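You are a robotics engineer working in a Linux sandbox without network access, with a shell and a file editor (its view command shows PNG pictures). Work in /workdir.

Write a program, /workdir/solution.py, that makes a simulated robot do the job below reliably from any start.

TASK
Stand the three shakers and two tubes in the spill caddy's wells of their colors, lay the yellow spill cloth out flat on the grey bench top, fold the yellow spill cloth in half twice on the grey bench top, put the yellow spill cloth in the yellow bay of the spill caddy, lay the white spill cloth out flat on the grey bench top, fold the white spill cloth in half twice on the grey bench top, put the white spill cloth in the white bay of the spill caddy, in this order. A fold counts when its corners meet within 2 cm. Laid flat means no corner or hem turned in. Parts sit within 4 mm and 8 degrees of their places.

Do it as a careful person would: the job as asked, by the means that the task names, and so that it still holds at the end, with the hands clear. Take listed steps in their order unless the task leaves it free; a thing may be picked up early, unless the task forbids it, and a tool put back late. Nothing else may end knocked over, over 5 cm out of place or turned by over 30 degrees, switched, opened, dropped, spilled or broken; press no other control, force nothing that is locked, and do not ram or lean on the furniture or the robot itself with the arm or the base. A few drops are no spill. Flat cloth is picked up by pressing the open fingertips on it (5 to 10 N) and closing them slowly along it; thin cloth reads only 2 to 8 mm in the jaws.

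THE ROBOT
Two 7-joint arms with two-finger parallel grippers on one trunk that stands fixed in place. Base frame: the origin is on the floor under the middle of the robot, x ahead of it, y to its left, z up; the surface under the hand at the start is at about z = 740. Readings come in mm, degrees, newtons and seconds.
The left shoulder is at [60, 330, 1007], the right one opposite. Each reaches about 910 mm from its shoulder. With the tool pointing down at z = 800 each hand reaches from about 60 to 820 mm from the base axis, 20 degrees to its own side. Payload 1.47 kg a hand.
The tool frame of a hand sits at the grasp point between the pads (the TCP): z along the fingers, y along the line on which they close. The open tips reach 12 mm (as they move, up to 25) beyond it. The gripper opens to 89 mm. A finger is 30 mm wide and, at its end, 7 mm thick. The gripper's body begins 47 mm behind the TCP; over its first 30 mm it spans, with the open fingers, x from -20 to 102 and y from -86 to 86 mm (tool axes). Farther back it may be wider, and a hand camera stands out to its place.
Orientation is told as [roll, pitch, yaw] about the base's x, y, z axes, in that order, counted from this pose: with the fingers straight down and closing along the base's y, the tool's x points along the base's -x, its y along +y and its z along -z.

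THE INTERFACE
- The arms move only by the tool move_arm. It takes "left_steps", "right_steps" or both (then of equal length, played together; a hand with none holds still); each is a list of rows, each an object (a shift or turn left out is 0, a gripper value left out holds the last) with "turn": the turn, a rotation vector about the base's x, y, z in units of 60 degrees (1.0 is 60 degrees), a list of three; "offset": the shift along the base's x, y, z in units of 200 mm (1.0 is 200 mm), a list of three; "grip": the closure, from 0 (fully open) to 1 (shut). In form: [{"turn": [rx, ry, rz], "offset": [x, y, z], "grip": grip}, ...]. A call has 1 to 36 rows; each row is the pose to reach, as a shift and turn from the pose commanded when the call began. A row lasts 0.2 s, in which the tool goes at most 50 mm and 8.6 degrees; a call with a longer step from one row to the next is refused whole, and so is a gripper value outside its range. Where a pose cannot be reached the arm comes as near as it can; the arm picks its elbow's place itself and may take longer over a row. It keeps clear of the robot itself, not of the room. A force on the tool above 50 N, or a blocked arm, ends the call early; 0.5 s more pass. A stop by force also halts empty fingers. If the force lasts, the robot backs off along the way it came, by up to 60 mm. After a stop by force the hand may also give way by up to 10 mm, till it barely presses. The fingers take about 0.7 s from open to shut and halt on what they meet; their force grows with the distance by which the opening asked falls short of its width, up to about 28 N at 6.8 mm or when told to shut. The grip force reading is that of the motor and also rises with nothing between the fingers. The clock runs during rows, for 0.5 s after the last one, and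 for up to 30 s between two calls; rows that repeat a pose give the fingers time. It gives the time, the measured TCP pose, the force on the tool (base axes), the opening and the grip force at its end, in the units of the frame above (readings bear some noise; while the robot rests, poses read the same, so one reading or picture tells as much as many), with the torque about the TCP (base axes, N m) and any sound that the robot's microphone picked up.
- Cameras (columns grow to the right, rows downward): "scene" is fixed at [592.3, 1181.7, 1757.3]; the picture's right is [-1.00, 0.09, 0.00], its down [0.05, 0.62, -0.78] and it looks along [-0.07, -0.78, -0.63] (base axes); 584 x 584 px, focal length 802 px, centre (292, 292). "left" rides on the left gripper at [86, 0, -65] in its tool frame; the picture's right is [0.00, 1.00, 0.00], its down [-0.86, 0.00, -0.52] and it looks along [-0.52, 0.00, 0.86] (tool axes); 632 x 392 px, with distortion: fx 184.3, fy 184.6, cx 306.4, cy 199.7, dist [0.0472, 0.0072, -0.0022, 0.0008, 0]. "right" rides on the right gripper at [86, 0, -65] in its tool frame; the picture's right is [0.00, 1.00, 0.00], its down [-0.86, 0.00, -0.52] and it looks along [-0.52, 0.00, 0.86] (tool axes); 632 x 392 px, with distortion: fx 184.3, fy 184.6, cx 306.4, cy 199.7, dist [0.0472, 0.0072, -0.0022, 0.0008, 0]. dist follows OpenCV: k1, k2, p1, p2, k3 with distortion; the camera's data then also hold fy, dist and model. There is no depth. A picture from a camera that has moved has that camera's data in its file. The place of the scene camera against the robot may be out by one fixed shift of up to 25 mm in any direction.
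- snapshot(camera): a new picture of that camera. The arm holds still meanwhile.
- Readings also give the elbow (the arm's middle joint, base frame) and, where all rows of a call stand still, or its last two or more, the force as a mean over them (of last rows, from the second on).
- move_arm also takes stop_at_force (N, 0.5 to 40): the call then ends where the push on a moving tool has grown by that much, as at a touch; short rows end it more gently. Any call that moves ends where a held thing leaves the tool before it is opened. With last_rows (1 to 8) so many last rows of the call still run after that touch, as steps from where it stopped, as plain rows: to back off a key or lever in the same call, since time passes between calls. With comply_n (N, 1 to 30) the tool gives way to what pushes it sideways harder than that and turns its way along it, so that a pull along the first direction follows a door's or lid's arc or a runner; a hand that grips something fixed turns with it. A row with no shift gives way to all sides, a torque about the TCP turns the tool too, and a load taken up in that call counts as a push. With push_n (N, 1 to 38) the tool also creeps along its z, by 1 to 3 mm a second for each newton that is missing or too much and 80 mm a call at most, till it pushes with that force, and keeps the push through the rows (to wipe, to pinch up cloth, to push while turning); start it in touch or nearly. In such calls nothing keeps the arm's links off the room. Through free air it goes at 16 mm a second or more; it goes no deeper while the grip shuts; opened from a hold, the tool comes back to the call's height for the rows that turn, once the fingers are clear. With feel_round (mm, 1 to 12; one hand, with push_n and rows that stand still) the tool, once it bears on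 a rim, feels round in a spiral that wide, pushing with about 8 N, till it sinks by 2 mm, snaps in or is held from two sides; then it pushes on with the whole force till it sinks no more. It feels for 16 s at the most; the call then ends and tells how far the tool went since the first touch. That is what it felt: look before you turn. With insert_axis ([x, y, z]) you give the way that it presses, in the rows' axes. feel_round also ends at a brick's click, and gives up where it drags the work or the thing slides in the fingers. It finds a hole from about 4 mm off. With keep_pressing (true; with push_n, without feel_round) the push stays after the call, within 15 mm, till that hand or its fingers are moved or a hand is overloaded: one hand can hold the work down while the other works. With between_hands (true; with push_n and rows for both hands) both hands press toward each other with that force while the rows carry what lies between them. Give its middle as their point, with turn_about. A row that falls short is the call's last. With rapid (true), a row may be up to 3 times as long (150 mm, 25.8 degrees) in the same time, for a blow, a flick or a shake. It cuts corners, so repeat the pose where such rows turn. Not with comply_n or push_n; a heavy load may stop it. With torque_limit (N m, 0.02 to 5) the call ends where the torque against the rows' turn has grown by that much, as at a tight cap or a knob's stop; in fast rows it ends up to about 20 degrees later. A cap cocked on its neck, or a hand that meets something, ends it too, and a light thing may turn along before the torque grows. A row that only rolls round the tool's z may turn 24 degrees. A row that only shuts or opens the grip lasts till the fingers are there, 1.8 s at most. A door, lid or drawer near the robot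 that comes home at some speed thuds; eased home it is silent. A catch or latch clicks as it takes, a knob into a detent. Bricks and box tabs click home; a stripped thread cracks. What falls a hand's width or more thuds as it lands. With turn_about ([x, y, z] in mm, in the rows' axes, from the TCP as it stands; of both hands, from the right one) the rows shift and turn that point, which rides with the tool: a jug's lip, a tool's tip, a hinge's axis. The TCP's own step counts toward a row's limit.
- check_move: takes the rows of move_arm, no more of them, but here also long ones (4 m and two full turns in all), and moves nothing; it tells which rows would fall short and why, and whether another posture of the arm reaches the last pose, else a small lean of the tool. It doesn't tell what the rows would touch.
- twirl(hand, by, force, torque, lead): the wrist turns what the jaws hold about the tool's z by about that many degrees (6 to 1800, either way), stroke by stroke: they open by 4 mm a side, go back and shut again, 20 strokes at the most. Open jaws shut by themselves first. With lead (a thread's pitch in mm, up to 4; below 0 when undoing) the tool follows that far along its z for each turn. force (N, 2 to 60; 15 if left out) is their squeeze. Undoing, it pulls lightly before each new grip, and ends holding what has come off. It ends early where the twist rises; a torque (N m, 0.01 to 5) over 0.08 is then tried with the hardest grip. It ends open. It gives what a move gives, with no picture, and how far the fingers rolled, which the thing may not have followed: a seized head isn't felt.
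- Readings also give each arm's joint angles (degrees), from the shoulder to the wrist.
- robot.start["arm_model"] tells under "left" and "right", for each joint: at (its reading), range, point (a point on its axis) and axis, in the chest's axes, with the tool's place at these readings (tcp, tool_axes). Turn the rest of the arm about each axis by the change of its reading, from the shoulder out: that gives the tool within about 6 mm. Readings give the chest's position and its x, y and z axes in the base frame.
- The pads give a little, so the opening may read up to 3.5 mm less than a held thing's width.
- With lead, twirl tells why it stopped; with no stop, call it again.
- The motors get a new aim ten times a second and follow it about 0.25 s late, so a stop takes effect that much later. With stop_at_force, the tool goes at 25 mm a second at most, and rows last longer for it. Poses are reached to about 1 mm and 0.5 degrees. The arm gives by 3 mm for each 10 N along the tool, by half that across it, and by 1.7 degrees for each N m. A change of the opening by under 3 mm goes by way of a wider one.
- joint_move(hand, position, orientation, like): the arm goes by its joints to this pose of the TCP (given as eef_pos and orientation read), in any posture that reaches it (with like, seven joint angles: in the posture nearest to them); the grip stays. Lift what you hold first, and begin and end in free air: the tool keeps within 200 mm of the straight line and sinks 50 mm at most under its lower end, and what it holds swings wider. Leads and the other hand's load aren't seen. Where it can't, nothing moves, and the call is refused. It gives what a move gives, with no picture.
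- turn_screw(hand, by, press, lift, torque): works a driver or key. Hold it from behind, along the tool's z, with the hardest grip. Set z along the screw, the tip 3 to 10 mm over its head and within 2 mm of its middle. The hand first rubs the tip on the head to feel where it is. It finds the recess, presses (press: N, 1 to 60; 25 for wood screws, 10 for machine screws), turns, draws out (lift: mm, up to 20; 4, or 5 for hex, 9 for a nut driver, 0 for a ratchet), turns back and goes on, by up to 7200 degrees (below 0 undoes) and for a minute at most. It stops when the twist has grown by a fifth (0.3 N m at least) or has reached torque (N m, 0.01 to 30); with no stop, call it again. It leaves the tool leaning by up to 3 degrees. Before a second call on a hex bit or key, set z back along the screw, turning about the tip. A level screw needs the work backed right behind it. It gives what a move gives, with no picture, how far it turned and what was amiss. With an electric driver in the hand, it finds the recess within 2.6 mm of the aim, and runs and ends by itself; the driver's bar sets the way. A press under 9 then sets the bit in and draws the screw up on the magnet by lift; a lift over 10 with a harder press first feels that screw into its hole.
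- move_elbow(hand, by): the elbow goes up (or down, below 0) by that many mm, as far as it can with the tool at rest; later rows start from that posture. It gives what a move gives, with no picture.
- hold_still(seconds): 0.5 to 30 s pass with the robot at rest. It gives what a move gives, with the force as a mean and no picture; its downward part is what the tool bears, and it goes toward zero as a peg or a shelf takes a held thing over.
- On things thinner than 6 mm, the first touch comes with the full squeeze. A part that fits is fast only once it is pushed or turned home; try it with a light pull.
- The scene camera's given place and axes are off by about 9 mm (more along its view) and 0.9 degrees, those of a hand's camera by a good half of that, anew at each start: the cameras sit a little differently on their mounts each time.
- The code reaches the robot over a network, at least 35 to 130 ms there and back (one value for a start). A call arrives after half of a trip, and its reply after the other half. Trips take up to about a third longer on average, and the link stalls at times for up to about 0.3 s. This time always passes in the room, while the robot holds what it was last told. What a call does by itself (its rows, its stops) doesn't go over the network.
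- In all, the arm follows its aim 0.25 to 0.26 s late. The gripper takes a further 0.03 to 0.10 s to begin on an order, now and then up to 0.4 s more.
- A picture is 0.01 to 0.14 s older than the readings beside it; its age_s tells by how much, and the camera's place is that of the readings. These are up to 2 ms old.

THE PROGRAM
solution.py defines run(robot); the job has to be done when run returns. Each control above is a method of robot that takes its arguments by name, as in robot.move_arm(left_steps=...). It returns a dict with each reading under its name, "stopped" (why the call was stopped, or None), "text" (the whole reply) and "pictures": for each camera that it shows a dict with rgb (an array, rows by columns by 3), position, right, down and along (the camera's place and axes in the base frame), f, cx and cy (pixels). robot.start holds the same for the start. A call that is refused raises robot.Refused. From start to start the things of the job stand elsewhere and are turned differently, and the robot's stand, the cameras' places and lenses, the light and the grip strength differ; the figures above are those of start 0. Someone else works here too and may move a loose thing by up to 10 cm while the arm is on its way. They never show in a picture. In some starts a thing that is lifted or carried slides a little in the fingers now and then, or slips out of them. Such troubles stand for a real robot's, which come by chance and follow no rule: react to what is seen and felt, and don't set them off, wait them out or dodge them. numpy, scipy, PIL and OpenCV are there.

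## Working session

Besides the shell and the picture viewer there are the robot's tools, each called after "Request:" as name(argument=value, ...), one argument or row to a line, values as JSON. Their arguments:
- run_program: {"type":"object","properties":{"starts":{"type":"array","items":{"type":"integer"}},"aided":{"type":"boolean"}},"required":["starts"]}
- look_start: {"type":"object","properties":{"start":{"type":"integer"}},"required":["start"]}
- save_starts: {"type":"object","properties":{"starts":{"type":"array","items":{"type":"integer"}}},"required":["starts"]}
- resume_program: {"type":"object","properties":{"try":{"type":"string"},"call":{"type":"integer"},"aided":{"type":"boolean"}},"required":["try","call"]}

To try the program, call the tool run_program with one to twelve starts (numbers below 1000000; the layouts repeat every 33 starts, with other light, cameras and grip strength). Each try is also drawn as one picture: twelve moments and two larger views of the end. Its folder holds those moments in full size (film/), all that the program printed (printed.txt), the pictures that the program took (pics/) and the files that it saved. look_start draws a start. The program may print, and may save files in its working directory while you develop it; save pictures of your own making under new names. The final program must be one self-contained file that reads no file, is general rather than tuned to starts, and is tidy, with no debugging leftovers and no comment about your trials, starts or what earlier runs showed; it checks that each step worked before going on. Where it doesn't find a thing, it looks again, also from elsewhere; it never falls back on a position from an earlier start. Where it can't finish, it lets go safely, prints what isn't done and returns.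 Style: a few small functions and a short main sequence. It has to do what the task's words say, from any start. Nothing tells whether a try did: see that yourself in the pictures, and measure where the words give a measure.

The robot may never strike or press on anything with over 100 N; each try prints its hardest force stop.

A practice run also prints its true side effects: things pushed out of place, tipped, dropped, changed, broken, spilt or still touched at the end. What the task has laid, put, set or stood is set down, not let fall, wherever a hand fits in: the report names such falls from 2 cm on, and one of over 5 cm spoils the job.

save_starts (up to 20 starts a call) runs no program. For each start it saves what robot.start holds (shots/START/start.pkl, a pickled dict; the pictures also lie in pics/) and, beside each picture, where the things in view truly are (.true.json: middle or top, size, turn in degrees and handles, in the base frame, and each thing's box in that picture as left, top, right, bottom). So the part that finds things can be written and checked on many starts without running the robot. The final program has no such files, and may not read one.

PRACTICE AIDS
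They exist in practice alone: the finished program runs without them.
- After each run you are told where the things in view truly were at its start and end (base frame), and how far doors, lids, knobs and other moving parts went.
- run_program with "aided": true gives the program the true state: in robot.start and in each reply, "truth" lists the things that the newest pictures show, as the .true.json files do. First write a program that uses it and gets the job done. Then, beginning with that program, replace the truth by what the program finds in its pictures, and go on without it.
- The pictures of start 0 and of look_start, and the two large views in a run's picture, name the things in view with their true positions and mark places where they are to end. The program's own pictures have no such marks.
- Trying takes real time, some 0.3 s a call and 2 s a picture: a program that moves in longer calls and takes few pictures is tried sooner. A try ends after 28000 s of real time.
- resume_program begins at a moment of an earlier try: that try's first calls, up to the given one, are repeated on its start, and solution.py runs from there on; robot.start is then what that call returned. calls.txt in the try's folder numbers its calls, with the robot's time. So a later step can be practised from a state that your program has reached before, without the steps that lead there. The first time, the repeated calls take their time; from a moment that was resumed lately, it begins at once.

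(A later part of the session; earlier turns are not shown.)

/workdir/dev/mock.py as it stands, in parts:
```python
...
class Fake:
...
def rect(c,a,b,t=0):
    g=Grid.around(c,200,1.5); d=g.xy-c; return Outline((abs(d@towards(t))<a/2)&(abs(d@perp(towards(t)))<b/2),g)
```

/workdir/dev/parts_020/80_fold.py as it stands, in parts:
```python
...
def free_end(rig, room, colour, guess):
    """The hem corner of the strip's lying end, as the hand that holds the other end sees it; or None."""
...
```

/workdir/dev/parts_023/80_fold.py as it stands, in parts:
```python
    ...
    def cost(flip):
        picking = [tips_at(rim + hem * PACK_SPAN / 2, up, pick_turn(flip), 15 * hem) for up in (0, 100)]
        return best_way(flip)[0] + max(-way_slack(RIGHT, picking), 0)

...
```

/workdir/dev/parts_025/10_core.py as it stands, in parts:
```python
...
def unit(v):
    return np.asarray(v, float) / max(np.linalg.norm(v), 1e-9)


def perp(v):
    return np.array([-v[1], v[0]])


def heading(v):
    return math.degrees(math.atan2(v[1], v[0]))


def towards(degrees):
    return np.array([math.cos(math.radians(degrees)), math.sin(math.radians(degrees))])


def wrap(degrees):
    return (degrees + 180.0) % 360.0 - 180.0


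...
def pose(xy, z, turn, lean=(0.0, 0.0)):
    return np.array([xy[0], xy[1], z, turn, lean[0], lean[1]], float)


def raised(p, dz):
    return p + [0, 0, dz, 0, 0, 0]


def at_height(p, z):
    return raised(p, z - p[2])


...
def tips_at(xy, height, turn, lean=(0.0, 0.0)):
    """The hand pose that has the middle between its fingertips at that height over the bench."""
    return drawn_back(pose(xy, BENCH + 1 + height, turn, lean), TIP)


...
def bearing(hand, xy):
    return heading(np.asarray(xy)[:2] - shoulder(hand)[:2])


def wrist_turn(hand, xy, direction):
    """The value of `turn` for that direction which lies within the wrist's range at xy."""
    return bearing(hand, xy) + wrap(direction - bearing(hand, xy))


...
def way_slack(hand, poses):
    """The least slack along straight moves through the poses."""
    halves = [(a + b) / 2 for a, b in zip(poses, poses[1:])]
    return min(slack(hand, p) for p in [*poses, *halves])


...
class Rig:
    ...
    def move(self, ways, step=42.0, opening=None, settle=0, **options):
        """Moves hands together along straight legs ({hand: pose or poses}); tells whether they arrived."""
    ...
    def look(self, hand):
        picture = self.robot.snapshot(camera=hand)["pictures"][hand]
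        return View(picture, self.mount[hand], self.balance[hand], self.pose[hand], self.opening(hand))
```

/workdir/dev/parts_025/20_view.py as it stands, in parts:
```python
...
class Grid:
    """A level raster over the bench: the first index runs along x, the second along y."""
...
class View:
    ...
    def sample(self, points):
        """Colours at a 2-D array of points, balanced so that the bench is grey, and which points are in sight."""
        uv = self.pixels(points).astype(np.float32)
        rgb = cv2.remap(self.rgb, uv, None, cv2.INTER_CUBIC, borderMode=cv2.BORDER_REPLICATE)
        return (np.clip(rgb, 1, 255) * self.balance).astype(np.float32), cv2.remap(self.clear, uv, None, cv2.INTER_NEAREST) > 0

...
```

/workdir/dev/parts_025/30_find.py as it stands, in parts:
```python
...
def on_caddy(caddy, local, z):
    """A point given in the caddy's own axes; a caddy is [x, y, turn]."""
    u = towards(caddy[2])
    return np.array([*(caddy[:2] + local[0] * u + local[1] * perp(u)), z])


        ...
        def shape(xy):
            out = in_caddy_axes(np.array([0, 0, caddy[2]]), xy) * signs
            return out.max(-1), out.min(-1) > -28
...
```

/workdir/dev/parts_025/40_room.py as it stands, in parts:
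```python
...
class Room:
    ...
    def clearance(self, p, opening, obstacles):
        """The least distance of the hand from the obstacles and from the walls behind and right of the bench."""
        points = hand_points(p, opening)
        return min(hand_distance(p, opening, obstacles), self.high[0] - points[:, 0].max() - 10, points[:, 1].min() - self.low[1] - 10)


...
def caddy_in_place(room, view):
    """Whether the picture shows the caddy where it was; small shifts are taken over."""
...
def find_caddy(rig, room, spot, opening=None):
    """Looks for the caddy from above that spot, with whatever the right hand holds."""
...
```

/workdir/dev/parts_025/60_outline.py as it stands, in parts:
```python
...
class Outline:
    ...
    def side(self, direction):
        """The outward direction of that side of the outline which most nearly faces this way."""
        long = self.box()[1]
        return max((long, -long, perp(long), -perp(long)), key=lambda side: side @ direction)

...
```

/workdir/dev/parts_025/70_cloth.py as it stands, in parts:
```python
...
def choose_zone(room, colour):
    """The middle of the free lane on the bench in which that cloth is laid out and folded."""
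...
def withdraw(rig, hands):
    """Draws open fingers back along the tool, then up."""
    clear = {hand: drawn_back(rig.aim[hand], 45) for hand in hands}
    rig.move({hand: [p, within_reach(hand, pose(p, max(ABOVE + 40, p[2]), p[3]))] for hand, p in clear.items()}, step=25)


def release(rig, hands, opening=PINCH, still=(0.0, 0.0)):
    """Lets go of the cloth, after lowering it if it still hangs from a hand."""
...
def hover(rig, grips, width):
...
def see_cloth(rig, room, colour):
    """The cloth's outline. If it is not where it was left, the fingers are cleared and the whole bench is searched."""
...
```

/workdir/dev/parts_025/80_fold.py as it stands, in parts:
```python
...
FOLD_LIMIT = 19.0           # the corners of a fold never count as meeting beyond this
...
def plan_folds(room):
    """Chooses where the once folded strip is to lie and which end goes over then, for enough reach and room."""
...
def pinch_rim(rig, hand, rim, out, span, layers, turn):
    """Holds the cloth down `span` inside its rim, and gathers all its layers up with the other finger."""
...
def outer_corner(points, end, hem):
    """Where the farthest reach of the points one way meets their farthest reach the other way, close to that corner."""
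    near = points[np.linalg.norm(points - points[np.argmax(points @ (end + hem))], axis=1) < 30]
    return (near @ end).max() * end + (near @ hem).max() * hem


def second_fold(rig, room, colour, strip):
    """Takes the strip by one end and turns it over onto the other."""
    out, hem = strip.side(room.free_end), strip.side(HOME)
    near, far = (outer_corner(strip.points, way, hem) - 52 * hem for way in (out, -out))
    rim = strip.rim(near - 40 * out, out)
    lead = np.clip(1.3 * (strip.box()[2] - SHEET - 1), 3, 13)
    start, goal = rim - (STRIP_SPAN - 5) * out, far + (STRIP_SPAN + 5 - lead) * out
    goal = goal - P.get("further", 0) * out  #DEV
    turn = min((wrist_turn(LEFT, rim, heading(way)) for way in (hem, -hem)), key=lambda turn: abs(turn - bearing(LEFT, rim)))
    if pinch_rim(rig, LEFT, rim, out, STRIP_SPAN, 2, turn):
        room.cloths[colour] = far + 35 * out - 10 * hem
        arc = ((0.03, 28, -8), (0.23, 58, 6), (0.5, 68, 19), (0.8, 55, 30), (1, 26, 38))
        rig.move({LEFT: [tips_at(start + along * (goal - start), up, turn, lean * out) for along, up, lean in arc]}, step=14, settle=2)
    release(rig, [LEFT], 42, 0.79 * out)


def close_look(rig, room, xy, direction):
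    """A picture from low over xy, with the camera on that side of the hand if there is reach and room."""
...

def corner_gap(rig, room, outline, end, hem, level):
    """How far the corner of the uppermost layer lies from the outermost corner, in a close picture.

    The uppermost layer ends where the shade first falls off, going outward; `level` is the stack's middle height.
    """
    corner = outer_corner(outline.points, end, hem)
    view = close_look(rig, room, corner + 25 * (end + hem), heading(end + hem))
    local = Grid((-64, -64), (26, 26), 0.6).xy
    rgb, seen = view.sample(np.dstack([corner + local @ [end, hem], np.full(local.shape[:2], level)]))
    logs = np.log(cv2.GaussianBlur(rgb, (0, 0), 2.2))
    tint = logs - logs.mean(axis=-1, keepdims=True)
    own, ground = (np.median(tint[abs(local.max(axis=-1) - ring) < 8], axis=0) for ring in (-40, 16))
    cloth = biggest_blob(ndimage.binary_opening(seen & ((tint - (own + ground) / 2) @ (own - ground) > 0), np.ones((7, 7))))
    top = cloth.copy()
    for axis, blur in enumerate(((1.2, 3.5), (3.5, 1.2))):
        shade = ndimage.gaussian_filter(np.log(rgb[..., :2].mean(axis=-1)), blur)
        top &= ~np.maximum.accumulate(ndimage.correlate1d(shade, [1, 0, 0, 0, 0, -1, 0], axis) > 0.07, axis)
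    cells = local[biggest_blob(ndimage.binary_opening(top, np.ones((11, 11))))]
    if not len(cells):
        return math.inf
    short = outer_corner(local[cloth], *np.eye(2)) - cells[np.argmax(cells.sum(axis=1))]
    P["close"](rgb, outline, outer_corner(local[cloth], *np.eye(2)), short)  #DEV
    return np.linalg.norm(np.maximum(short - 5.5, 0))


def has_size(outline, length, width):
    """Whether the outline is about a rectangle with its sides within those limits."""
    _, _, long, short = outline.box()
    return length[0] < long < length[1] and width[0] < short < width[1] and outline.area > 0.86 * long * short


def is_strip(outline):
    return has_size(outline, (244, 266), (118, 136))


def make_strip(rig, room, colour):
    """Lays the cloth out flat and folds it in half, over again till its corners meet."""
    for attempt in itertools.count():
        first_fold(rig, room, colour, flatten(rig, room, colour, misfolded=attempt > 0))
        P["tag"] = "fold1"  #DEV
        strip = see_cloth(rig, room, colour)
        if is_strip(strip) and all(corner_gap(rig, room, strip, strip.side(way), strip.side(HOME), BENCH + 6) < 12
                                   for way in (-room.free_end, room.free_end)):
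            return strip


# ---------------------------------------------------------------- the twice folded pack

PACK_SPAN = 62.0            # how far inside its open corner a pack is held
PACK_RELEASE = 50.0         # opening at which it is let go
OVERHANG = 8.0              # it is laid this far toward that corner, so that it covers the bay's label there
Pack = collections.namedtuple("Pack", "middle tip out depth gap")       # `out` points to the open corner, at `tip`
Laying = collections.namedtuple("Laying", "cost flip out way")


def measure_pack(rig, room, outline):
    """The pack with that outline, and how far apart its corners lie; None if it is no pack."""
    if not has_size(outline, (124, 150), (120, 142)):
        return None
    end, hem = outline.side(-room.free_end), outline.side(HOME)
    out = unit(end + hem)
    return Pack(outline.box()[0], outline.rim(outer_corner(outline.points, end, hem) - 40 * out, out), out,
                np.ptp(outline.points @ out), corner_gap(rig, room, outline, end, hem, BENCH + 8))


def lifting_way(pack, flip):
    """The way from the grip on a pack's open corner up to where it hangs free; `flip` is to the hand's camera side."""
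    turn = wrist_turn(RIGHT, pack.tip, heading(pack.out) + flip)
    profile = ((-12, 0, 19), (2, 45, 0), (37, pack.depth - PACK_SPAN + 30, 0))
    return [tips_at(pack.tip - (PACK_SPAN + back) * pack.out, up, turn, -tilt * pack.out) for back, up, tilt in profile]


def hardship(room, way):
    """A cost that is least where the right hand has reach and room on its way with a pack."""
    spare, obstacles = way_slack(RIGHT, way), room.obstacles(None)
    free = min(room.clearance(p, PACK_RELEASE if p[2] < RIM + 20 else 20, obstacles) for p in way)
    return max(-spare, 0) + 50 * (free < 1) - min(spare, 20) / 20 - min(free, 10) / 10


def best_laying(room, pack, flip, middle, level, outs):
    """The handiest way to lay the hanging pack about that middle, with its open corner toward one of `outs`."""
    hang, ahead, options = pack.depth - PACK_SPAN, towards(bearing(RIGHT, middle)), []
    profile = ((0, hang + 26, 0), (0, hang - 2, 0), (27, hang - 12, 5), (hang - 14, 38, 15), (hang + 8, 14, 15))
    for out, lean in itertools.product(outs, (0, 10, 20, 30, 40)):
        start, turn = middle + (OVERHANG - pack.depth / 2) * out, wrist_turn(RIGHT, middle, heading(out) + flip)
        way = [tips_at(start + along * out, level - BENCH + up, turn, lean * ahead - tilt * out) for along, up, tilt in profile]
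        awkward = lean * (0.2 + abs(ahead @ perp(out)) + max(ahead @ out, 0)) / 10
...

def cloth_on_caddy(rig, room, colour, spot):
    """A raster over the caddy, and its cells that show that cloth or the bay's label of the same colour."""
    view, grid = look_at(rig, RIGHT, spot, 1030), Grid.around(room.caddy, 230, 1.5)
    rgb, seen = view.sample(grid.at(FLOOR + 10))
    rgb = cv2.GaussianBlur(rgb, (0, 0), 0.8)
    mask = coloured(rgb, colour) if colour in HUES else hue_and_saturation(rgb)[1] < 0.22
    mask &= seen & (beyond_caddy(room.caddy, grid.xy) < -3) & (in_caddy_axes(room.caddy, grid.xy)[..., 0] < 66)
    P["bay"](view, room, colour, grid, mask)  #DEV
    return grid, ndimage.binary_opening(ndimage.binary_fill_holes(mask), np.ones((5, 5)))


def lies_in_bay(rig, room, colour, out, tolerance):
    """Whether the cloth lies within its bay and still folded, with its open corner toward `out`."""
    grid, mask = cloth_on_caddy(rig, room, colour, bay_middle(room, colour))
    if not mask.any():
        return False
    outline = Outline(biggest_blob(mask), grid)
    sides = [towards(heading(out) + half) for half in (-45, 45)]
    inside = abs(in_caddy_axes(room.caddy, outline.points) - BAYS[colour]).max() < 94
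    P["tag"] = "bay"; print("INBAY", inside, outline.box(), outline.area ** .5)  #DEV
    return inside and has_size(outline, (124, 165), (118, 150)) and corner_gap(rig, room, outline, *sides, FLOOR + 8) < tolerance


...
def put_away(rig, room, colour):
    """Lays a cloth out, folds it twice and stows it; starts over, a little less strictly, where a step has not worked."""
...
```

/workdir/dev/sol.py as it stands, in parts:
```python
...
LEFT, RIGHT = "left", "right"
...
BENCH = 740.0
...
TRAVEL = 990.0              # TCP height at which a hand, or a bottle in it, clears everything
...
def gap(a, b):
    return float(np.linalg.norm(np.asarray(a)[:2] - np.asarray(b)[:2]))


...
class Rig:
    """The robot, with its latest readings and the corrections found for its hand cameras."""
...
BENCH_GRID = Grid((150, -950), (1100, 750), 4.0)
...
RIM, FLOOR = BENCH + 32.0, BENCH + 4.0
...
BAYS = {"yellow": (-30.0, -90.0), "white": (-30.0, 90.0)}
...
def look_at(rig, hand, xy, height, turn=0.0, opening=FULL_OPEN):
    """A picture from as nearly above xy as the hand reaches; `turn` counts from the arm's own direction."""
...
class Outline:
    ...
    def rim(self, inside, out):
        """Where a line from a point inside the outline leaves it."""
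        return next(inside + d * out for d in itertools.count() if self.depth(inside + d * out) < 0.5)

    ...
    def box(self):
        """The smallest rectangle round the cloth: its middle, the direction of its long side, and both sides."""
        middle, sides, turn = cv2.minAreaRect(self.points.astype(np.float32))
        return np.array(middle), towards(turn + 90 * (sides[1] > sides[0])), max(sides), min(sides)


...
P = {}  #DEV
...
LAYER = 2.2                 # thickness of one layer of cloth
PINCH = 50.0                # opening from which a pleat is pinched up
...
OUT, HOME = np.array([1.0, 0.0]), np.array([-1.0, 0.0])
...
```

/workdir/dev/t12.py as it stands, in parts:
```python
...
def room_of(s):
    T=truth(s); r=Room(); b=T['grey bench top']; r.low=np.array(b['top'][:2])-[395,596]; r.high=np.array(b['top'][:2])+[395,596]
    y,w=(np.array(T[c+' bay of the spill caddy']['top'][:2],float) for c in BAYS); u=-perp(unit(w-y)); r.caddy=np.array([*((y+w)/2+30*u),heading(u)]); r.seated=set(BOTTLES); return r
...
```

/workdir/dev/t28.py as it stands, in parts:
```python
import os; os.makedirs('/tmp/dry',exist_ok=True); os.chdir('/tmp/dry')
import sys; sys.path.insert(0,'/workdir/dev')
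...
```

View /workdir/dev/view/a.png

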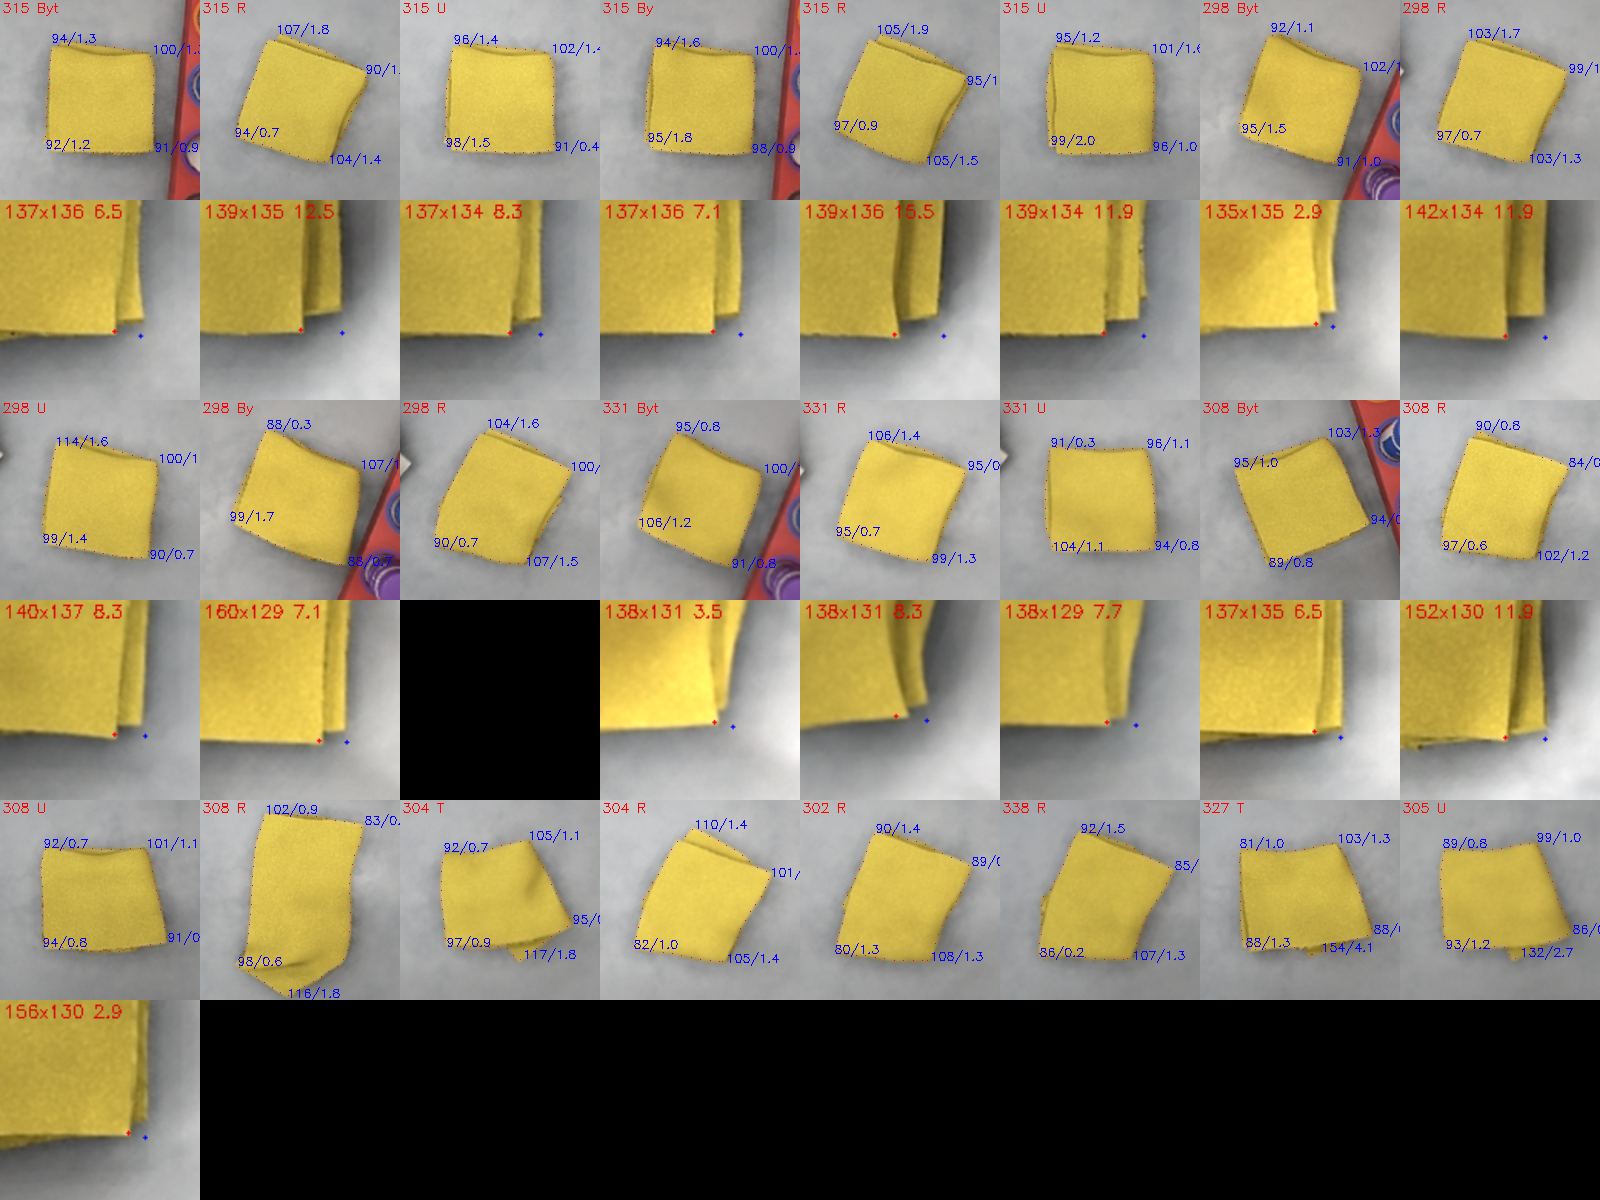

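```bash
cd /workdir
cat dev/sum.py | head -40; for d in runs/025_start*; do echo -n "${d: -3}: "; grep -E "^(SEE|GAP fold1)" $d/log.txt | awk '$1=="GAP"{printf "g(%.0f,%.0f) ",$6,$7} $1=="SEE"{for(i=1;i<=NF;i++) if($i=="side") s=$(i+1); else if($i=="box") b=int($(i+1)) "x" int($(i+2)); if($4=="fold1") printf "[%s:F1 %s] ",$2,b; else if($4=="fold2") printf "F2 // "; else if($4=="lay"||$4=="drag"||$4=="slide"||$4=="first") printf "%s%d ",substr($4,1,1),s+.5}'; echo; done
```

```text
import sys,re,glob
for d in sorted(sum([glob.glob(f'/workdir/runs/{a}*') for a in sys.argv[1:]],[])):
    o=[]; t=''
    for l in open(d+'/log.txt'):
        w=l.split()
        m=re.search(r' t=([\d.]+) rt=(\d+)',l)
        if m: t=f't={float(m[1]):.0f} rt={m[2]}'
        if not w or not re.match(r'(zone|STOWED|ALL DONE|Stopped|Traceback|KeyError|INBAY|CADDY|REFUSED|GAP|SEE|RIM|NOTE|[A-Za-z]*Error)',l): continue
        if w[0]=='SEE':
            m=re.search(r'side (\S+) box (\S+) (\S+)',l); k=w[3]
            o.append(f'{k[0]}{float(m[1]):.0f}' if k in('lay','drag','slide','first') else f'[{w[1]}:{k} {float(m[2]):.0f}x{float(m[3]):.0f}]')
        elif w[0]=='GAP': o.append(f'g({float(w[5]):.0f},{float(w[6]):.0f})')
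        elif w[0]=='RIM': o.append(f'r{float(w[3]):.0f}')
        elif w[0]=='zone': o.append('\n  '+w[1]+(' L' if l.strip().endswith(' 1.]') else ' R'))
        elif w[0]=='INBAY': o.append('BAY'+w[1][0])
        else: o.append(l.strip()[:110])
    print('==',d.split('/')[-1],t,' '.join(o))
298: f150 s207 l242 [3:F1 255x128] g(-1,0) g(4,-1) F2 // f138 d175 l235 l242 l240 l241 [20:F1 255x130] g(-2,-1) g(7,-2) F2 // 
302: f152 s170 l159 l164 l168 l163 l165 l241 l230 l243 l243 [11:F1 254x127] g(-2,-1) g(5,-2) F2 // f138 d158 
304: f154 s210 l240 l232 l244 [5:F1 257x130] g(-4,-2) g(8,-2) F2 // f133 d162 l145 d169 l169 l160 l237 l230 l243 l242 [19:F1 270x126] [20:F1 269x126] l237 l245 [23:F1 255x129] g(-2,-2) g(1,-2) F2 // f136 d162 l173 
305: f150 s178 l166 l164 l163 d173 l218 l243 [8:F1 258x128] g(-3,-1) g(8,-1) F2 // f135 d155 d156 l167 l244 [20:F1 257x129] g(-3,-2) g(6,-2) F2 // 
308: f151 s176 l173 l185 l194 l195 l158 l163 l229 l243 [10:F1 258x128] g(-3,-2) g(5,-2) F2 // f162 d144 l154 l168 l188 l243 [27:F1 255x129] g(-2,-1) g(5,-1) F2 // 
310: f153 s185 l160 l167 l169 l156 l160 l166 l161 l193 l241 l239 l242 l241 [14:F1 270x128] [15:F1 270x129] l174 l179 l162 l172 l183 l210 s224 l210 l241 l241 [26:F1 253x129] g(-3,-1) g(4,-1) F2 // f129 d166 d137 l156 
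315: f151 s181 l196 l243 [4:F1 255x129] g(-1,-0) g(6,-1) F2 // 
319: f153 s172 l157 l153 l165 l243 [6:F1 252x130] g(-2,-1) g(4,-1) F2 // f133 d148 l147 
327: f152 s170 l165 l161 l183 l242 l242 [7:F1 259x132] g(-2,-1) g(8,-2) F2 // f136 d127 d148 l171 l220 l241 l242 l245 [21:F1 259x130] g(-2,-1) g(10,-1) F2 // 
331: f152 s162 l154 l164 l164 l165 l167 l216 l243 [9:F1 273x126] [10:F1 274x126] l245 l243 [13:F1 255x128] g(-2,-2) g(4,-2) F2 // 
337: f150 s193 l188 l191 l243 [5:F1 258x127] g(-2,-2) g(6,-2) F2 // 
338: f152 s175 l173 l174 l175 l241 l243 [7:F1 256x129] g(-1,1) g(4,-2) F2 // f137 d185 l167 l176 l172 
```

```bash
cd /workdir/dev; python3 - <<'E'
p='parts/80_fold.py'; s=open(p).read()
s=s.replace('''    goal = goal - P.get("further", 0) * out  #DEV
''','')
s=s.replace('''def corner_gap(rig, room, outline, end, hem, level):
    """How far the corner of the uppermost layer lies from the outermost corner, in a close picture.

    The uppermost layer ends where the shade first falls off, going outward; `level` is the stack's middle height.
    """
    corner = outer_corner(outline.points, end, hem)
    view = close_look(rig, room, corner + 25 * (end + hem), heading(end + hem))
    local = Grid((-64, -64), (26, 26), 0.6).xy
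    rgb, seen = view.sample(np.dstack([corner + local @ [end, hem], np.full(local.shape[:2], level)]))
''','''def corner_sides(outline, out):
    """The outward directions of the two sides that meet in the corner toward `out`, anticlockwise."""
    return np.array([outline.side(towards(heading(out) + half)) for half in (-45, 45)])


def shortfall(rig, room, outline, out, level):
    """By how much the uppermost layer ends short of both sides of the corner toward `out`, in a close picture.

    It ends where the shade first falls off, going outward; `level` is the stack's middle height.
    """
    sides = corner_sides(outline, out)
    corner = outer_corner(outline.points, *sides)
    view = close_look(rig, room, corner + 25 * sides.sum(axis=0), heading(sides.sum(axis=0)))
    local = Grid((-64, -64), (26, 26), 0.6).xy
    rgb, seen = view.sample(np.dstack([corner + local @ sides, np.full(local.shape[:2], level)]))
''')
s=s.replace("        return math.inf\n","        return np.full(2, math.inf)\n")
s=s.replace("    return np.linalg.norm(np.maximum(short - 5.5, 0))\n","    return np.maximum(short - 5.5, 0)\n")
s=s.replace('''        if is_strip(strip) and all(corner_gap(rig, room, strip, strip.side(way), strip.side(HOME), BENCH + 6) < 12
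                                   for way in (-room.free_end, room.free_end)):''','''        if is_strip(strip) and all(np.linalg.norm(shortfall(rig, room, strip, HOME + way, BENCH + 6)) < 12
                                   for way in (-room.free_end, room.free_end)):''')
a=s.index("# ---------------------------------------------------------------- the twice folded pack"); b=s.index("def cloth_on_caddy(")
new='''# ---------------------------------------------------------------- the twice folded pack

PACK_SPAN = 62.0            # how far inside its open corner a pack is held
PACK_RELEASE = 50.0         # opening at which it is let go
OVERHANG = 8.0              # it is laid this far toward that corner, so that it covers the bay's label there
SHEAR = np.array([-0.06, 0.06])     # growth of its shortfall for each degree that it is turned while it hangs
FLIPS = (90, -90)           # turns from the way of the open corner to the camera side of the hand that holds it
Pack = collections.namedtuple("Pack", "middle tip out depth short")     # `out` points to the open corner, at `tip`
Laying = collections.namedtuple("Laying", "cost flip out way")


def measure_pack(rig, room, outline, out):
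    """The pack with that outline and its open corner roughly toward `out`; None if it is no pack."""
    if not has_size(outline, (124, 150), (120, 142)):
        return None
    sides = corner_sides(outline, out)
    out = unit(sides.sum(axis=0))
    return Pack(outline.box()[0], outline.rim(outer_corner(outline.points, *sides) - 40 * out, out), out,
                np.ptp(outline.points @ out), shortfall(rig, room, outline, out, BENCH + 8))


def turned(pack, angle):
    out = towards(heading(pack.out) + angle)
    return pack._replace(out=out, tip=pack.middle + gap(pack.tip, pack.middle) * out)


def lifting_way(pack, flip):
    """The way from the grip on a pack's open corner up to where it hangs free."""
    turn = wrist_turn(RIGHT, pack.tip, heading(pack.out) + flip)
    profile = ((-12, 0, 19), (2, 45, 0), (37, pack.depth - PACK_SPAN + 30, 0))
    return [tips_at(pack.tip - (PACK_SPAN + back) * pack.out, up, turn, -tilt * pack.out) for back, up, tilt in profile]


def hardship(room, hand, way):
    """A cost that is least where the hand has reach and room on its way with a pack."""
    spare, obstacles = way_slack(hand, way), room.obstacles(None)
    free = min(room.clearance(p, PACK_RELEASE if p[2] < RIM + 20 else 20, obstacles) for p in way)
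    return max(-spare, 0) + 50 * (free < 1) - min(spare, 20) / 20 - min(free, 10) / 10


def best_laying(room, pack, flip, middle, level, out):
    """The handiest way to lay the hanging pack about that middle, with its open corner toward `out`."""
    hang, ahead, options = pack.depth - PACK_SPAN, towards(bearing(RIGHT, middle)), []
    start, turn = middle + (OVERHANG - pack.depth / 2) * out, wrist_turn(RIGHT, middle, heading(out) + flip)
    profile = ((0, hang + 26, 0), (0, hang - 2, 0), (27, hang - 12, 5), (hang - 14, 38, 15), (hang + 8, 14, 15))
    for lean in (0, 10, 20, 30, 40):
        way = [tips_at(start + along * out, level - BENCH + up, turn, lean * ahead - tilt * out) for along, up, tilt in profile]
        awkward = lean * (0.2 + abs(ahead @ perp(out)) + max(ahead @ out, 0)) / 10
        opened = way[-1] + [*(18 * out), 0, 0, 0, 0]
        options.append(Laying(awkward + hardship(room, RIGHT, [at_height(way[0], TRAVEL), *way, opened]), flip, out, way))
    return min(options, key=lambda laying: laying.cost)


def cheapest(room, pack, layings):
    """That one of the layings which is best with the lifting and the shear counted in, and its whole cost."""
    lifts = {flip: lifting_way(pack, flip) for flip in FLIPS}
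    costs = {flip: hardship(room, RIGHT, way) for flip, way in lifts.items()}

    def whole(laying):
        swing = laying.way[0][3] - lifts[laying.flip][0][3]
        return laying.cost + costs[laying.flip] + np.linalg.norm(pack.short + swing * SHEAR) / 3 + abs(swing) / 100

    return min((laying._replace(cost=whole(laying)) for laying in layings), key=lambda laying: laying.cost)


def lift_pack(rig, pack, laying, height):
    """Lifts the pack by its open corner and carries it, at that height, to where the laying begins."""
    grip, *way = lifting_way(pack, laying.flip)
    top = pose(way[-1][:2] - (height - way[-1][2]) * towards(bearing(RIGHT, way[-1])) / 2, height, grip[3])
    return (pinch_rim(rig, RIGHT, pack.tip, pack.out, PACK_SPAN, 4, grip[3]) and rig.move({RIGHT: way}, step=14, settle=3)
            and rig.move({RIGHT: [top, at_height(laying.way[0], height)]}, step=28, settle=2))


def even_out(rig, room, pack):
    """Hangs the pack up and lays it down again, turned so that its layers draw together; returns its new `out`."""
    laying = cheapest(room, pack, [best_laying(room, pack, flip, pack.middle - 5 * pack.out, BENCH, turned(pack, angle).out)
                                   for flip in FLIPS for angle in (0, -50, 50, -100, 100)])
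    print(f"EVEN swing {laying.way[0][3] - lifting_way(pack, laying.flip)[0][3]:.0f}")  #DEV
    lifted = lift_pack(rig, pack, laying, laying.way[0][2] + 18)
    if lifted:
        rig.move({RIGHT: laying.way}, step=14)
    release(rig, [RIGHT], PACK_RELEASE, -laying.out)
    return laying.out if lifted else pack.out


def spin(rig, room, pack, angle):
    """Turns the pack as it lies, under lightly pressing fingertips, which does not shear it; returns its new `out`."""
    strokes = [(hand, [tips_at(pack.middle, 3 * LAYER, bearing(hand, pack.middle) + aside + share * angle)
                       for share in np.linspace(-0.5, 0.5, 7)]) for hand in (RIGHT, LEFT) for aside in (0, -60, 60)]
    hand, way = min(strokes, key=lambda stroke: hardship(room, *stroke))
    hover(rig, {hand: way[0]}, P.get("jaws", PINCH))
    rig.move({hand: raised(way[0], 26)}, step=25, settle=1)
    rig.move({hand: way[0]}, step=6, stop_at_force=3)
    print("SPIN", angle, hand, hardship(room, hand, way))  #DEV
    rig.move({hand: at_height(way[-1], rig.aim[hand][2])}, settle=1, push_n=P.get("push", 4))
    withdraw(rig, [hand])
    return turned(pack, angle).out


# ---------------------------------------------------------------- stowing

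def bay_middle(room, colour):
    return on_caddy(room.caddy, BAYS[colour], FLOOR)[:2]


def bay_layings(room, colour, pack, flips=FLIPS):
    return [best_laying(room, pack, flip, bay_middle(room, colour), FLOOR, towards(room.caddy[2] + diagonal))
            for flip in flips for diagonal in (45, 135, 225, 315)]


def spin_for_bay(room, colour, pack):
    """The angle by which the pack is best turned on the bench, so that it need hardly turn on its way to the bay."""
    layings = bay_layings(room, colour, pack)
    return min(range(-200, 201, 20), key=lambda angle: cheapest(room, turned(pack, angle), layings).cost + bool(angle) + abs(angle) / 300)


def make_pack(rig, room, colour, strip, tolerance):
    """Folds the strip in half and readies it for its bay; returns the pack if its corners meet, else None."""
    for _ in range(3):
        second_fold(rig, room, colour, strip)
        P["tag"] = "fold2"  #DEV
        strip = see_cloth(rig, room, colour)
        if not is_strip(strip):
            break
    pack = measure_pack(rig, room, strip, HOME - room.free_end)
    for hopeless in (32, 26, 22, 20, FOLD_LIMIT, FOLD_LIMIT):
        if pack is None or np.linalg.norm(pack.short) >= hopeless:
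            break
        if np.linalg.norm(pack.short) >= tolerance:
            P["tag"] = "even"  #DEV
            out = even_out(rig, room, pack)
        elif angle := spin_for_bay(room, colour, pack):
            P["tag"] = "spin"  #DEV
            out, tolerance = spin(rig, room, pack, angle), min(tolerance + 2, FOLD_LIMIT)
        else:
            return pack
        pack = measure_pack(rig, room, see_cloth(rig, room, colour), out)
        pack is None or print(f"OFF {wrap(heading(pack.out) - heading(out)):.0f}")  #DEV
    return None


def stow(rig, room, colour, pack):
    """Lays the pack into its bay; returns the way its open corner points there, or None if it did not get there."""
    laying = cheapest(room, pack, bay_layings(room, colour, pack))
    if not lift_pack(rig, pack, laying, TRAVEL):
        return release(rig, [RIGHT], PACK_RELEASE, -pack.out)
    if not caddy_in_place(room, rig.look(RIGHT)):
        print("CADDY MOVED?")  #DEV
        find_caddy(rig, room, room.caddy[:2])
        laying = cheapest(room, pack, bay_layings(room, colour, pack, [laying.flip]))
    print("bay", laying.flip, f"cost {laying.cost:.1f} quarter {wrap(heading(laying.out) - room.caddy[2]):.0f} swing {laying.way[0][3] - lifting_way(pack, laying.flip)[0][3]:.0f}", laying.way[0])  #DEV
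    rig.move({RIGHT: [at_height(laying.way[0], TRAVEL), *laying.way]}, step=14)
    release(rig, [RIGHT], PACK_RELEASE, -laying.out)
    return laying.out


'''
s=s[:a]+new+s[b:]
s=s.replace('''    sides = [towards(heading(out) + half) for half in (-45, 45)]
    inside = abs(''','''    inside = abs(''')
s=s.replace('''    return inside and has_size(outline, (124, 165), (118, 150)) and corner_gap(rig, room, outline, *sides, FLOOR + 8) < tolerance
''','''    return (inside and has_size(outline, (124, 165), (118, 150))
            and np.linalg.norm(shortfall(rig, room, outline, out, FLOOR + 8)) < tolerance)
''')
open(p,'w').write(s)
E
sh build.sh; grep -n "def caddy_in_place" -A14 parts/*.py; grep -n "def find_caddy" -A16 parts/*.py; cat > t27.py <<'E'
from off import *
from t12 import room_of
from mock import rect
import time,sol,sys
np.set_printoptions(precision=0,suppress=True)
def one(s):
    r=room_of(s); o=[]
    sol.shortfall=lambda *a:np.array([11,3.5])[::int(-r.free_end[1])]
    for c in BAYS:
        choose_zone(r,c); plan_folds(r); t=time.process_time()
        pk=measure_pack(None,r,rect(r.strip-[12,0]-88*r.free_end,129,135,2),HOME-r.free_end)
        a=spin_for_bay(r,c,pk); t=time.process_time()-t; p2=turned(pk,a); l=cheapest(r,p2,bay_layings(r,c,p2)); lw=lifting_way(p2,l.flip)
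        st=[(hand,[tips_at(pk.middle,6,bearing(hand,pk.middle)+aside+share*a) for share in np.linspace(-.5,.5,7)]) for hand in (RIGHT,LEFT) for aside in (0,-60,60)]
        h=min(st,key=lambda x:hardship(r,*x))
        o.append(f"{c[0]}{'RL'[int(r.free_end[1]>0)]} spin {a} {h[0][0]}{hardship(r,*h):.1f} again {spin_for_bay(r,c,p2)} q{wrap(heading(l.out)-r.caddy[2]):.0f} f{l.flip} sw {l.way[0][3]-lw[0][3]:.0f} c {l.cost:.1f} lift {hardship(r,RIGHT,lw):.1f} t{t:.1f}")
    return f"{s} "+' | '.join(o)
from multiprocessing import Pool
with Pool(8) as p: print('\n'.join(p.map(one,range(33))))
E
python3 t27.py
```

```text
parts/40_room.py:148:def caddy_in_place(room, view):
parts/40_room.py-149-    """Whether the picture shows the caddy where it was; small shifts are taken over."""
parts/40_room.py-150-    exact = fit_caddy([view], room.caddy)
parts/40_room.py-151-    if exact is not None:
parts/40_room.py-152-        room.caddy = exact
parts/40_room.py-153-        return True
parts/40_room.py-154-    marks = caddy_marks(view, room.caddy, 5)
parts/40_room.py-155-    return any(gap(view.pixels(on_caddy(room.caddy, local, local[2])), pixel) < 1.5 for local, pixel in marks)
parts/40_room.py-156-
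parts/40_room.py-157-
parts/40_room.py-158-def find_caddy(rig, room, spot, opening=None):
parts/40_room.py-159-    """Looks for the caddy from above that spot, with whatever the right hand holds."""
parts/40_room.py-160-    for height, turn in ((1080, 0), (1110, 70), (1110, -70)):
parts/40_room.py-161-        view = look_at(rig, RIGHT, spot, height, turn, opening)
parts/40_room.py-162-        rough = spot_caddy([view], room.caddy)
parts/40_room.py:158:def find_caddy(rig, room, spot, opening=None):
parts/40_room.py-159-    """Looks for the caddy from above that spot, with whatever the right hand holds."""
parts/40_room.py-160-    for height, turn in ((1080, 0), (1110, 70), (1110, -70)):
parts/40_room.py-161-        view = look_at(rig, RIGHT, spot, height, turn, opening)
parts/40_room.py-162-        rough = spot_caddy([view], room.caddy)
parts/40_room.py-163-        if rough is not None:
parts/40_room.py-164-            exact = fit_caddy([view], rough)
parts/40_room.py-165-            room.caddy = rough if exact is None else exact
parts/40_room.py-166-            spot = room.caddy[:2]
parts/40_room.py-167-            if exact is not None:
parts/40_room.py-168-                return
parts/40_room.py-169-
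parts/40_room.py-170-
0 yR spin 80 r-2.0 again 0 q135 f90 sw 25 c 0.3 lift -2.0 t0.6 | wR spin 80 r-2.0 again 0 q135 f90 sw 25 c 0.4 lift -2.0 t0.6
1 yR spin 60 r-2.0 again 0 q135 f90 sw 5 c 0.3 lift -2.0 t0.6 | wR spin 60 r-2.0 again 0 q135 f90 sw 5 c 0.4 lift -2.0 t0.6
2 yR spin 0 r-2.0 again 0 q135 f-90 sw -51 c 1.7 lift -2.0 t0.6 | wR spin 0 r-2.0 again 0 q-135 f-90 sw 39 c 0.3 lift -2.0 t0.6
3 yR spin 0 r-2.0 again 0 q-135 f-90 sw 45 c 0.5 lift -2.0 t0.6 | wR spin 0 r-2.0 again 0 q-135 f-90 sw 45 c 0.4 lift -2.0 t0.6
4 yR spin 0 r-2.0 again 0 q-45 f-90 sw 61 c 0.8 lift -2.0 t0.6 | wR spin 0 r-2.0 again 0 q-135 f-90 sw -29 c 3.4 lift -2.0 t0.6
5 yR spin 0 r-2.0 again 0 q135 f-90 sw 80 c 1.6 lift -2.0 t0.6 | wR spin 60 r-2.0 again 0 q135 f90 sw 20 c 0.4 lift -2.0 t0.6
6 yR spin 0 r-2.0 again 0 q135 f-90 sw -24 c 0.9 lift -2.0 t0.6 | wR spin 0 r-2.0 again 0 q135 f-90 sw -24 c 1.0 lift -2.0 t0.6
7 yR spin 60 r-2.0 again 0 q135 f90 sw 29 c 0.3 lift -2.0 t0.6 | wR spin 60 r-2.0 again 0 q135 f90 sw 29 c 0.4 lift -2.0 t0.6
8 yR spin 0 r-2.0 again 0 q135 f-90 sw 66 c 0.5 lift -2.0 t0.6 | wR spin 0 r-2.0 again 0 q135 f-90 sw 66 c 1.3 lift -2.0 t0.6
9 yR spin 0 r-2.0 again 0 q135 f-90 sw -23 c 1.6 lift -1.3 t0.6 | wL spin 0 r-2.0 again 0 q-135 f90 sw -23 c 0.3 lift -2.0 t0.6
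10 yR spin 0 r-2.0 again 0 q-135 f-90 sw 8 c 0.4 lift -2.0 t0.6 | wR spin -160 r-2.0 again 0 q135 f90 sw 78 c 1.8 lift -2.0 t0.6
11 yR spin 80 r-2.0 again 0 q135 f90 sw 26 c 0.3 lift -2.0 t0.6 | wR spin 80 r-2.0 again 0 q135 f90 sw 26 c 0.4 lift -2.0 t0.6
12 yR spin 80 r-2.0 again 0 q135 f90 sw 41 c 0.3 lift -2.0 t0.6 | wR spin -160 r-2.0 again 0 q-135 f90 sw 11 c 0.3 lift -2.0 t0.6
13 yR spin 80 r-2.0 again 0 q135 f90 sw 31 c 0.3 lift -2.0 t0.6 | wR spin 80 r-2.0 again 0 q135 f90 sw 31 c 0.4 lift -2.0 t0.6
14 yR spin 0 r-2.0 again 0 q-135 f-90 sw -30 c 1.2 lift -2.0 t0.6 | wR spin 0 r-2.0 again 0 q-135 f-90 sw -30 c 1.1 lift -2.0 t0.6
15 yR spin 0 r-2.0 again 0 q-45 f-90 sw -26 c 1.2 lift -2.0 t0.6 | wR spin 60 r-2.0 again 0 q45 f90 sw 4 c 0.6 lift -2.0 t0.6
16 yR spin 0 r-2.0 again 0 q135 f-90 sw -8 c 0.5 lift -2.0 t0.6 | wR spin 0 r-2.0 again 0 q135 f-90 sw -8 c 0.6 lift -2.0 t0.6
17 yR spin 0 r-2.0 again 0 q-45 f-90 sw -1 c 0.6 lift -2.0 t0.6 | wR spin 60 r-2.0 again 0 q45 f90 sw 29 c 0.6 lift -2.0 t0.5
18 yR spin 60 r-2.0 again 0 q135 f90 sw 23 c 0.3 lift -2.0 t0.6 | wR spin 60 r-2.0 again 0 q135 f90 sw 23 c 0.4 lift -2.0 t0.6
19 yR spin 0 r-2.0 again 0 q-45 f-90 sw -22 c 1.5 lift -1.6 t0.6 | wR spin 60 r-2.0 again 0 q45 f90 sw 8 c 1.3 lift -1.3 t0.5
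20 yR spin -80 r-2.0 again 0 q-45 f-90 sw 3 c 1.5 lift -2.0 t0.6 | wR spin 160 r-2.0 again 0 q-135 f90 sw 33 c 0.3 lift -2.0 t0.6
21 yR spin 0 r-2.0 again 0 q-45 f-90 sw 4 c 0.6 lift -2.0 t0.6 | wR spin 160 r-2.0 again 0 q135 f90 sw 24 c 1.6 lift -2.0 t0.5
22 yR spin 60 r-2.0 again 0 q135 f90 sw 53 c 0.5 lift -1.9 t0.6 | wR spin 160 r-2.0 again 0 q-135 f90 sw 43 c 0.4 lift -2.0 t0.6
23 yR spin 140 r-2.0 again 0 q-135 f90 sw 38 c 3.6 lift -2.0 t0.6 | wR spin 60 r-2.0 again 0 q135 f90 sw 28 c 0.4 lift -2.0 t0.5
24 yR spin 0 r-2.0 again 0 q-45 f-90 sw -38 c 1.6 lift -2.0 t0.6 | wR spin -180 r-2.0 again 0 q-135 f90 sw 52 c 0.4 lift -2.0 t0.6
25 yR spin 100 r-2.0 again 0 q135 f90 sw 24 c 0.3 lift -2.0 t0.6 | wR spin 180 r-2.0 again 0 q-135 f90 sw 34 c 0.3 lift -2.0 t0.5
26 yR spin 140 r-2.0 again 0 q-135 f90 sw 18 c 1.0 lift -1.7 t0.6 | wR spin 0 r-2.0 again 0 q135 f-90 sw 68 c 0.8 lift -1.9 t0.6
27 yR spin 0 r-2.0 again 0 q135 f-90 sw 27 c 0.3 lift -2.0 t0.6 | wR spin 0 r-2.0 again 0 q135 f-90 sw 27 c 0.4 lift -2.0 t0.5
28 yR spin 160 r-2.0 again 0 q-135 f90 sw 25 c 2.8 lift -2.0 t0.6 | wR spin 60 r-2.0 again 0 q135 f90 sw 35 c 0.5 lift -2.0 t0.6
29 yR spin 60 r-2.0 again 0 q-135 f90 sw 37 c 0.5 lift -2.0 t0.6 | wR spin 0 r-2.0 again 0 q135 f-90 sw 7 c 1.2 lift -2.0 t0.5
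30 yR spin 60 r-2.0 again 0 q135 f90 sw 34 c 0.3 lift -2.0 t0.6 | wR spin 60 r-2.0 again 0 q135 f90 sw 34 c 0.5 lift -2.0 t0.6
31 yR spin 80 r-2.0 again 0 q135 f90 sw 31 c 0.3 lift -2.0 t0.6 | wR spin 80 r-2.0 again 0 q135 f90 sw 31 c 0.4 lift -2.0 t0.5
32 yR spin -60 r-2.0 again 0 q135 f-90 sw -11 c 0.6 lift -2.0 t0.5 | wR spin 0 r-2.0 again 0 q-135 f-90 sw 19 c 0.3 lift -2.0 t0.6
```

```bash
cd /workdir/dev; python3 - <<'E'
p='parts/80_fold.py'; s=open(p).read()
old='''        find_caddy(rig, room, room.caddy[:2])
        laying = cheapest(room, pack, bay_layings(room, colour, pack, [laying.flip]))
'''
new='''        find_caddy(rig, room, room.caddy[:2])
    laying = cheapest(room, pack, bay_layings(room, colour, pack, [laying.flip]))
'''
print(old in s, new in s)
open(p,'w').write(s.replace(old,new))
E
sh build.sh
cat > t23.py <<'E'
import os; os.makedirs('/tmp/dry',exist_ok=True); os.chdir('/tmp/dry')
import sys; sys.path.insert(0,'/workdir/dev')
from off import *
from t12 import room_of
import sol, io, contextlib, traceback, types
sys.modules['devx']=types.SimpleNamespace(save=lambda *a:None,u8=lambda a:np.clip(a,0,255).astype('u1')[...,::-1].copy(),text=lambda *a:None)
import devx2
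from mock import Fake, rect
np.set_printoptions(precision=0,suppress=True)
sf,lb,sp,eo=shortfall,lies_in_bay,spin,even_out
def one(s):
  out=[]
  for c in BAYS:
    f=Fake(); rig=Rig(f); r=room_of(s); r.bare=np.ones(BENCH_GRID.xy.shape[:2],bool); st={'k':0,'a':2}
    def see(rig,room,colour):
        k=st['k']; st['k']+=1
        look_at(rig,RIGHT,room.zone,1120)
        return [lambda:rect(room.zone+[50,200],130,150,20),lambda:rect(room.zone+[30,0],120,110,30),lambda:rect(room.zone+[30,0],245,150,80),lambda:rect(room.zone+[30,0],249,249,4),lambda:rect(room.strip-[10,0],128,258,2),lambda:rect(room.strip-[10,0]-90*room.free_end,129,135,st['a'])][min(k,5)]()
    def track(fn):
        def g(*a):
            o=fn(*a); st['a']=heading(o)-45; return o
        return g
    sol.see_cloth=see; sol.spin=track(sp); sol.even_out=track(eo)
    G=iter([(5,0),(5,0),(22,1) if s%2 else (11,3)]+[(11,3)]*9); sol.survey=lambda *a:None; sol.shortfall=lambda *a:(sf(*a),np.array(next(G),float))[1]; sol.caddy_in_place=lambda *a:True
    sol.lies_in_bay=lambda *a:(lb(*a),True)[1]
    buf=io.StringIO()
    try:
        with contextlib.redirect_stdout(buf): put_away(rig,r,c)
    except Exception: out.append(traceback.format_exc())
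    out.append(f"{s} {c[0]} {f.n} {[l[:44] for l in buf.getvalue().split(chr(10)) if l.startswith(('bay','T ','SPIN','EVEN','NOTE'))]} {len(f.low)} {sorted(f.low,key=lambda x:x[2])[:1]}")
  return '\n'.join(out)
from multiprocessing import Pool
with Pool(8) as p: print('\n'.join(p.map(one,list(map(int,sys.argv[1:])))))
E
python3 t23.py 0 1 7 9 10 12 13 20 21 23 26 28
```

```text
True False
0 y 92 ['SPIN 60 right -2.0', 'bay 90 cost 0.3 quarter 135 swing 45 [ 570. '] 0 []
0 w 92 ['SPIN 60 right -2.0', 'bay 90 cost 0.4 quarter 135 swing 45 [ 398. '] 0 []
1 y 92 ['EVEN swing 100', 'bay 90 cost 0.5 quarter -135 swing 55 [ 526.'] 0 []
1 w 104 ['EVEN swing -0', 'SPIN 60 right -2.0', 'bay 90 cost 0.4 quarter 135 swing 5 [ 469. -'] 0 []
7 y 92 ['EVEN swing 100', 'bay 90 cost 0.6 quarter 135 swing -11 [ 652.'] 0 []
7 w 92 ['EVEN swing 100', 'bay 90 cost 0.6 quarter -135 swing 79 [ 354.'] 0 []
9 y 99 ['EVEN swing 100', 'SPIN -100 right -2.0', 'bay -90 cost 1.6 quarter 135 swing -23 [ 419'] 0 []
9 w 93 ['EVEN swing 100', 'bay 90 cost 0.6 quarter 45 swing 57 [ 372. -'] 0 []
10 y 80 ['bay -90 cost 0.4 quarter -135 swing 8 [ 584.'] 0 []
10 w 89 ['SPIN -160 right -2.0', 'bay 90 cost 1.6 quarter 135 swing 78 [ 645. '] 6 [('right', array([ 740., -253.,  826.,  145.,   -9.,  -12.]), -11)]
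12 y 84 ['SPIN 80 right -2.0', 'bay 90 cost 0.3 quarter 135 swing 41 [ 601. '] 0 []
12 w 89 ['SPIN -160 right -2.0', 'bay 90 cost 0.2 quarter -135 swing 11 [ 350.'] 0 []
13 y 98 ['EVEN swing 0', 'SPIN 80 right -2.0', 'bay 90 cost 0.2 quarter 135 swing 31 [ 596. '] 0 []
13 w 98 ['EVEN swing 0', 'SPIN 80 right -2.0', 'bay 90 cost 0.4 quarter 135 swing 31 [ 430. '] 0 []
20 y 87 ['SPIN 60 right -2.0', 'bay 90 cost 1.5 quarter 135 swing 43 [ 704. '] 0 []
20 w 92 ['SPIN 160 right -2.0', 'bay 90 cost 0.2 quarter -135 swing 33 [ 420.'] 0 []
21 y 92 ['EVEN swing 100', 'bay 90 cost 0.7 quarter 135 swing 84 [ 540. '] 0 []
21 w 92 ['EVEN swing 100', 'bay 90 cost 1.9 quarter 135 swing 84 [ 554. '] 0 []
23 y 92 ['EVEN swing 100', 'bay 90 cost 3.8 quarter -135 swing 78 [ 663.'] 0 []
23 w 92 ['EVEN swing 100', 'bay 90 cost 0.6 quarter -135 swing 78 [ 491.'] 0 []
26 y 85 ['SPIN 140 right -2.0', 'bay 90 cost 1.1 quarter -135 swing 18 [ 655.'] 0 []
26 w 78 ['bay -90 cost 0.9 quarter 135 swing 68 [ 597.'] 0 []
28 y 88 ['SPIN 140 right -2.0', 'bay 90 cost 2.8 quarter -135 swing 45 [ 651.'] 6 [('right', array([ 775., -281.,  827.,   52.,   -2.,   11.]), -5)]
28 w 90 ['SPIN 60 right -2.0', 'bay 90 cost 0.4 quarter 135 swing 35 [ 594. '] 0 []
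```

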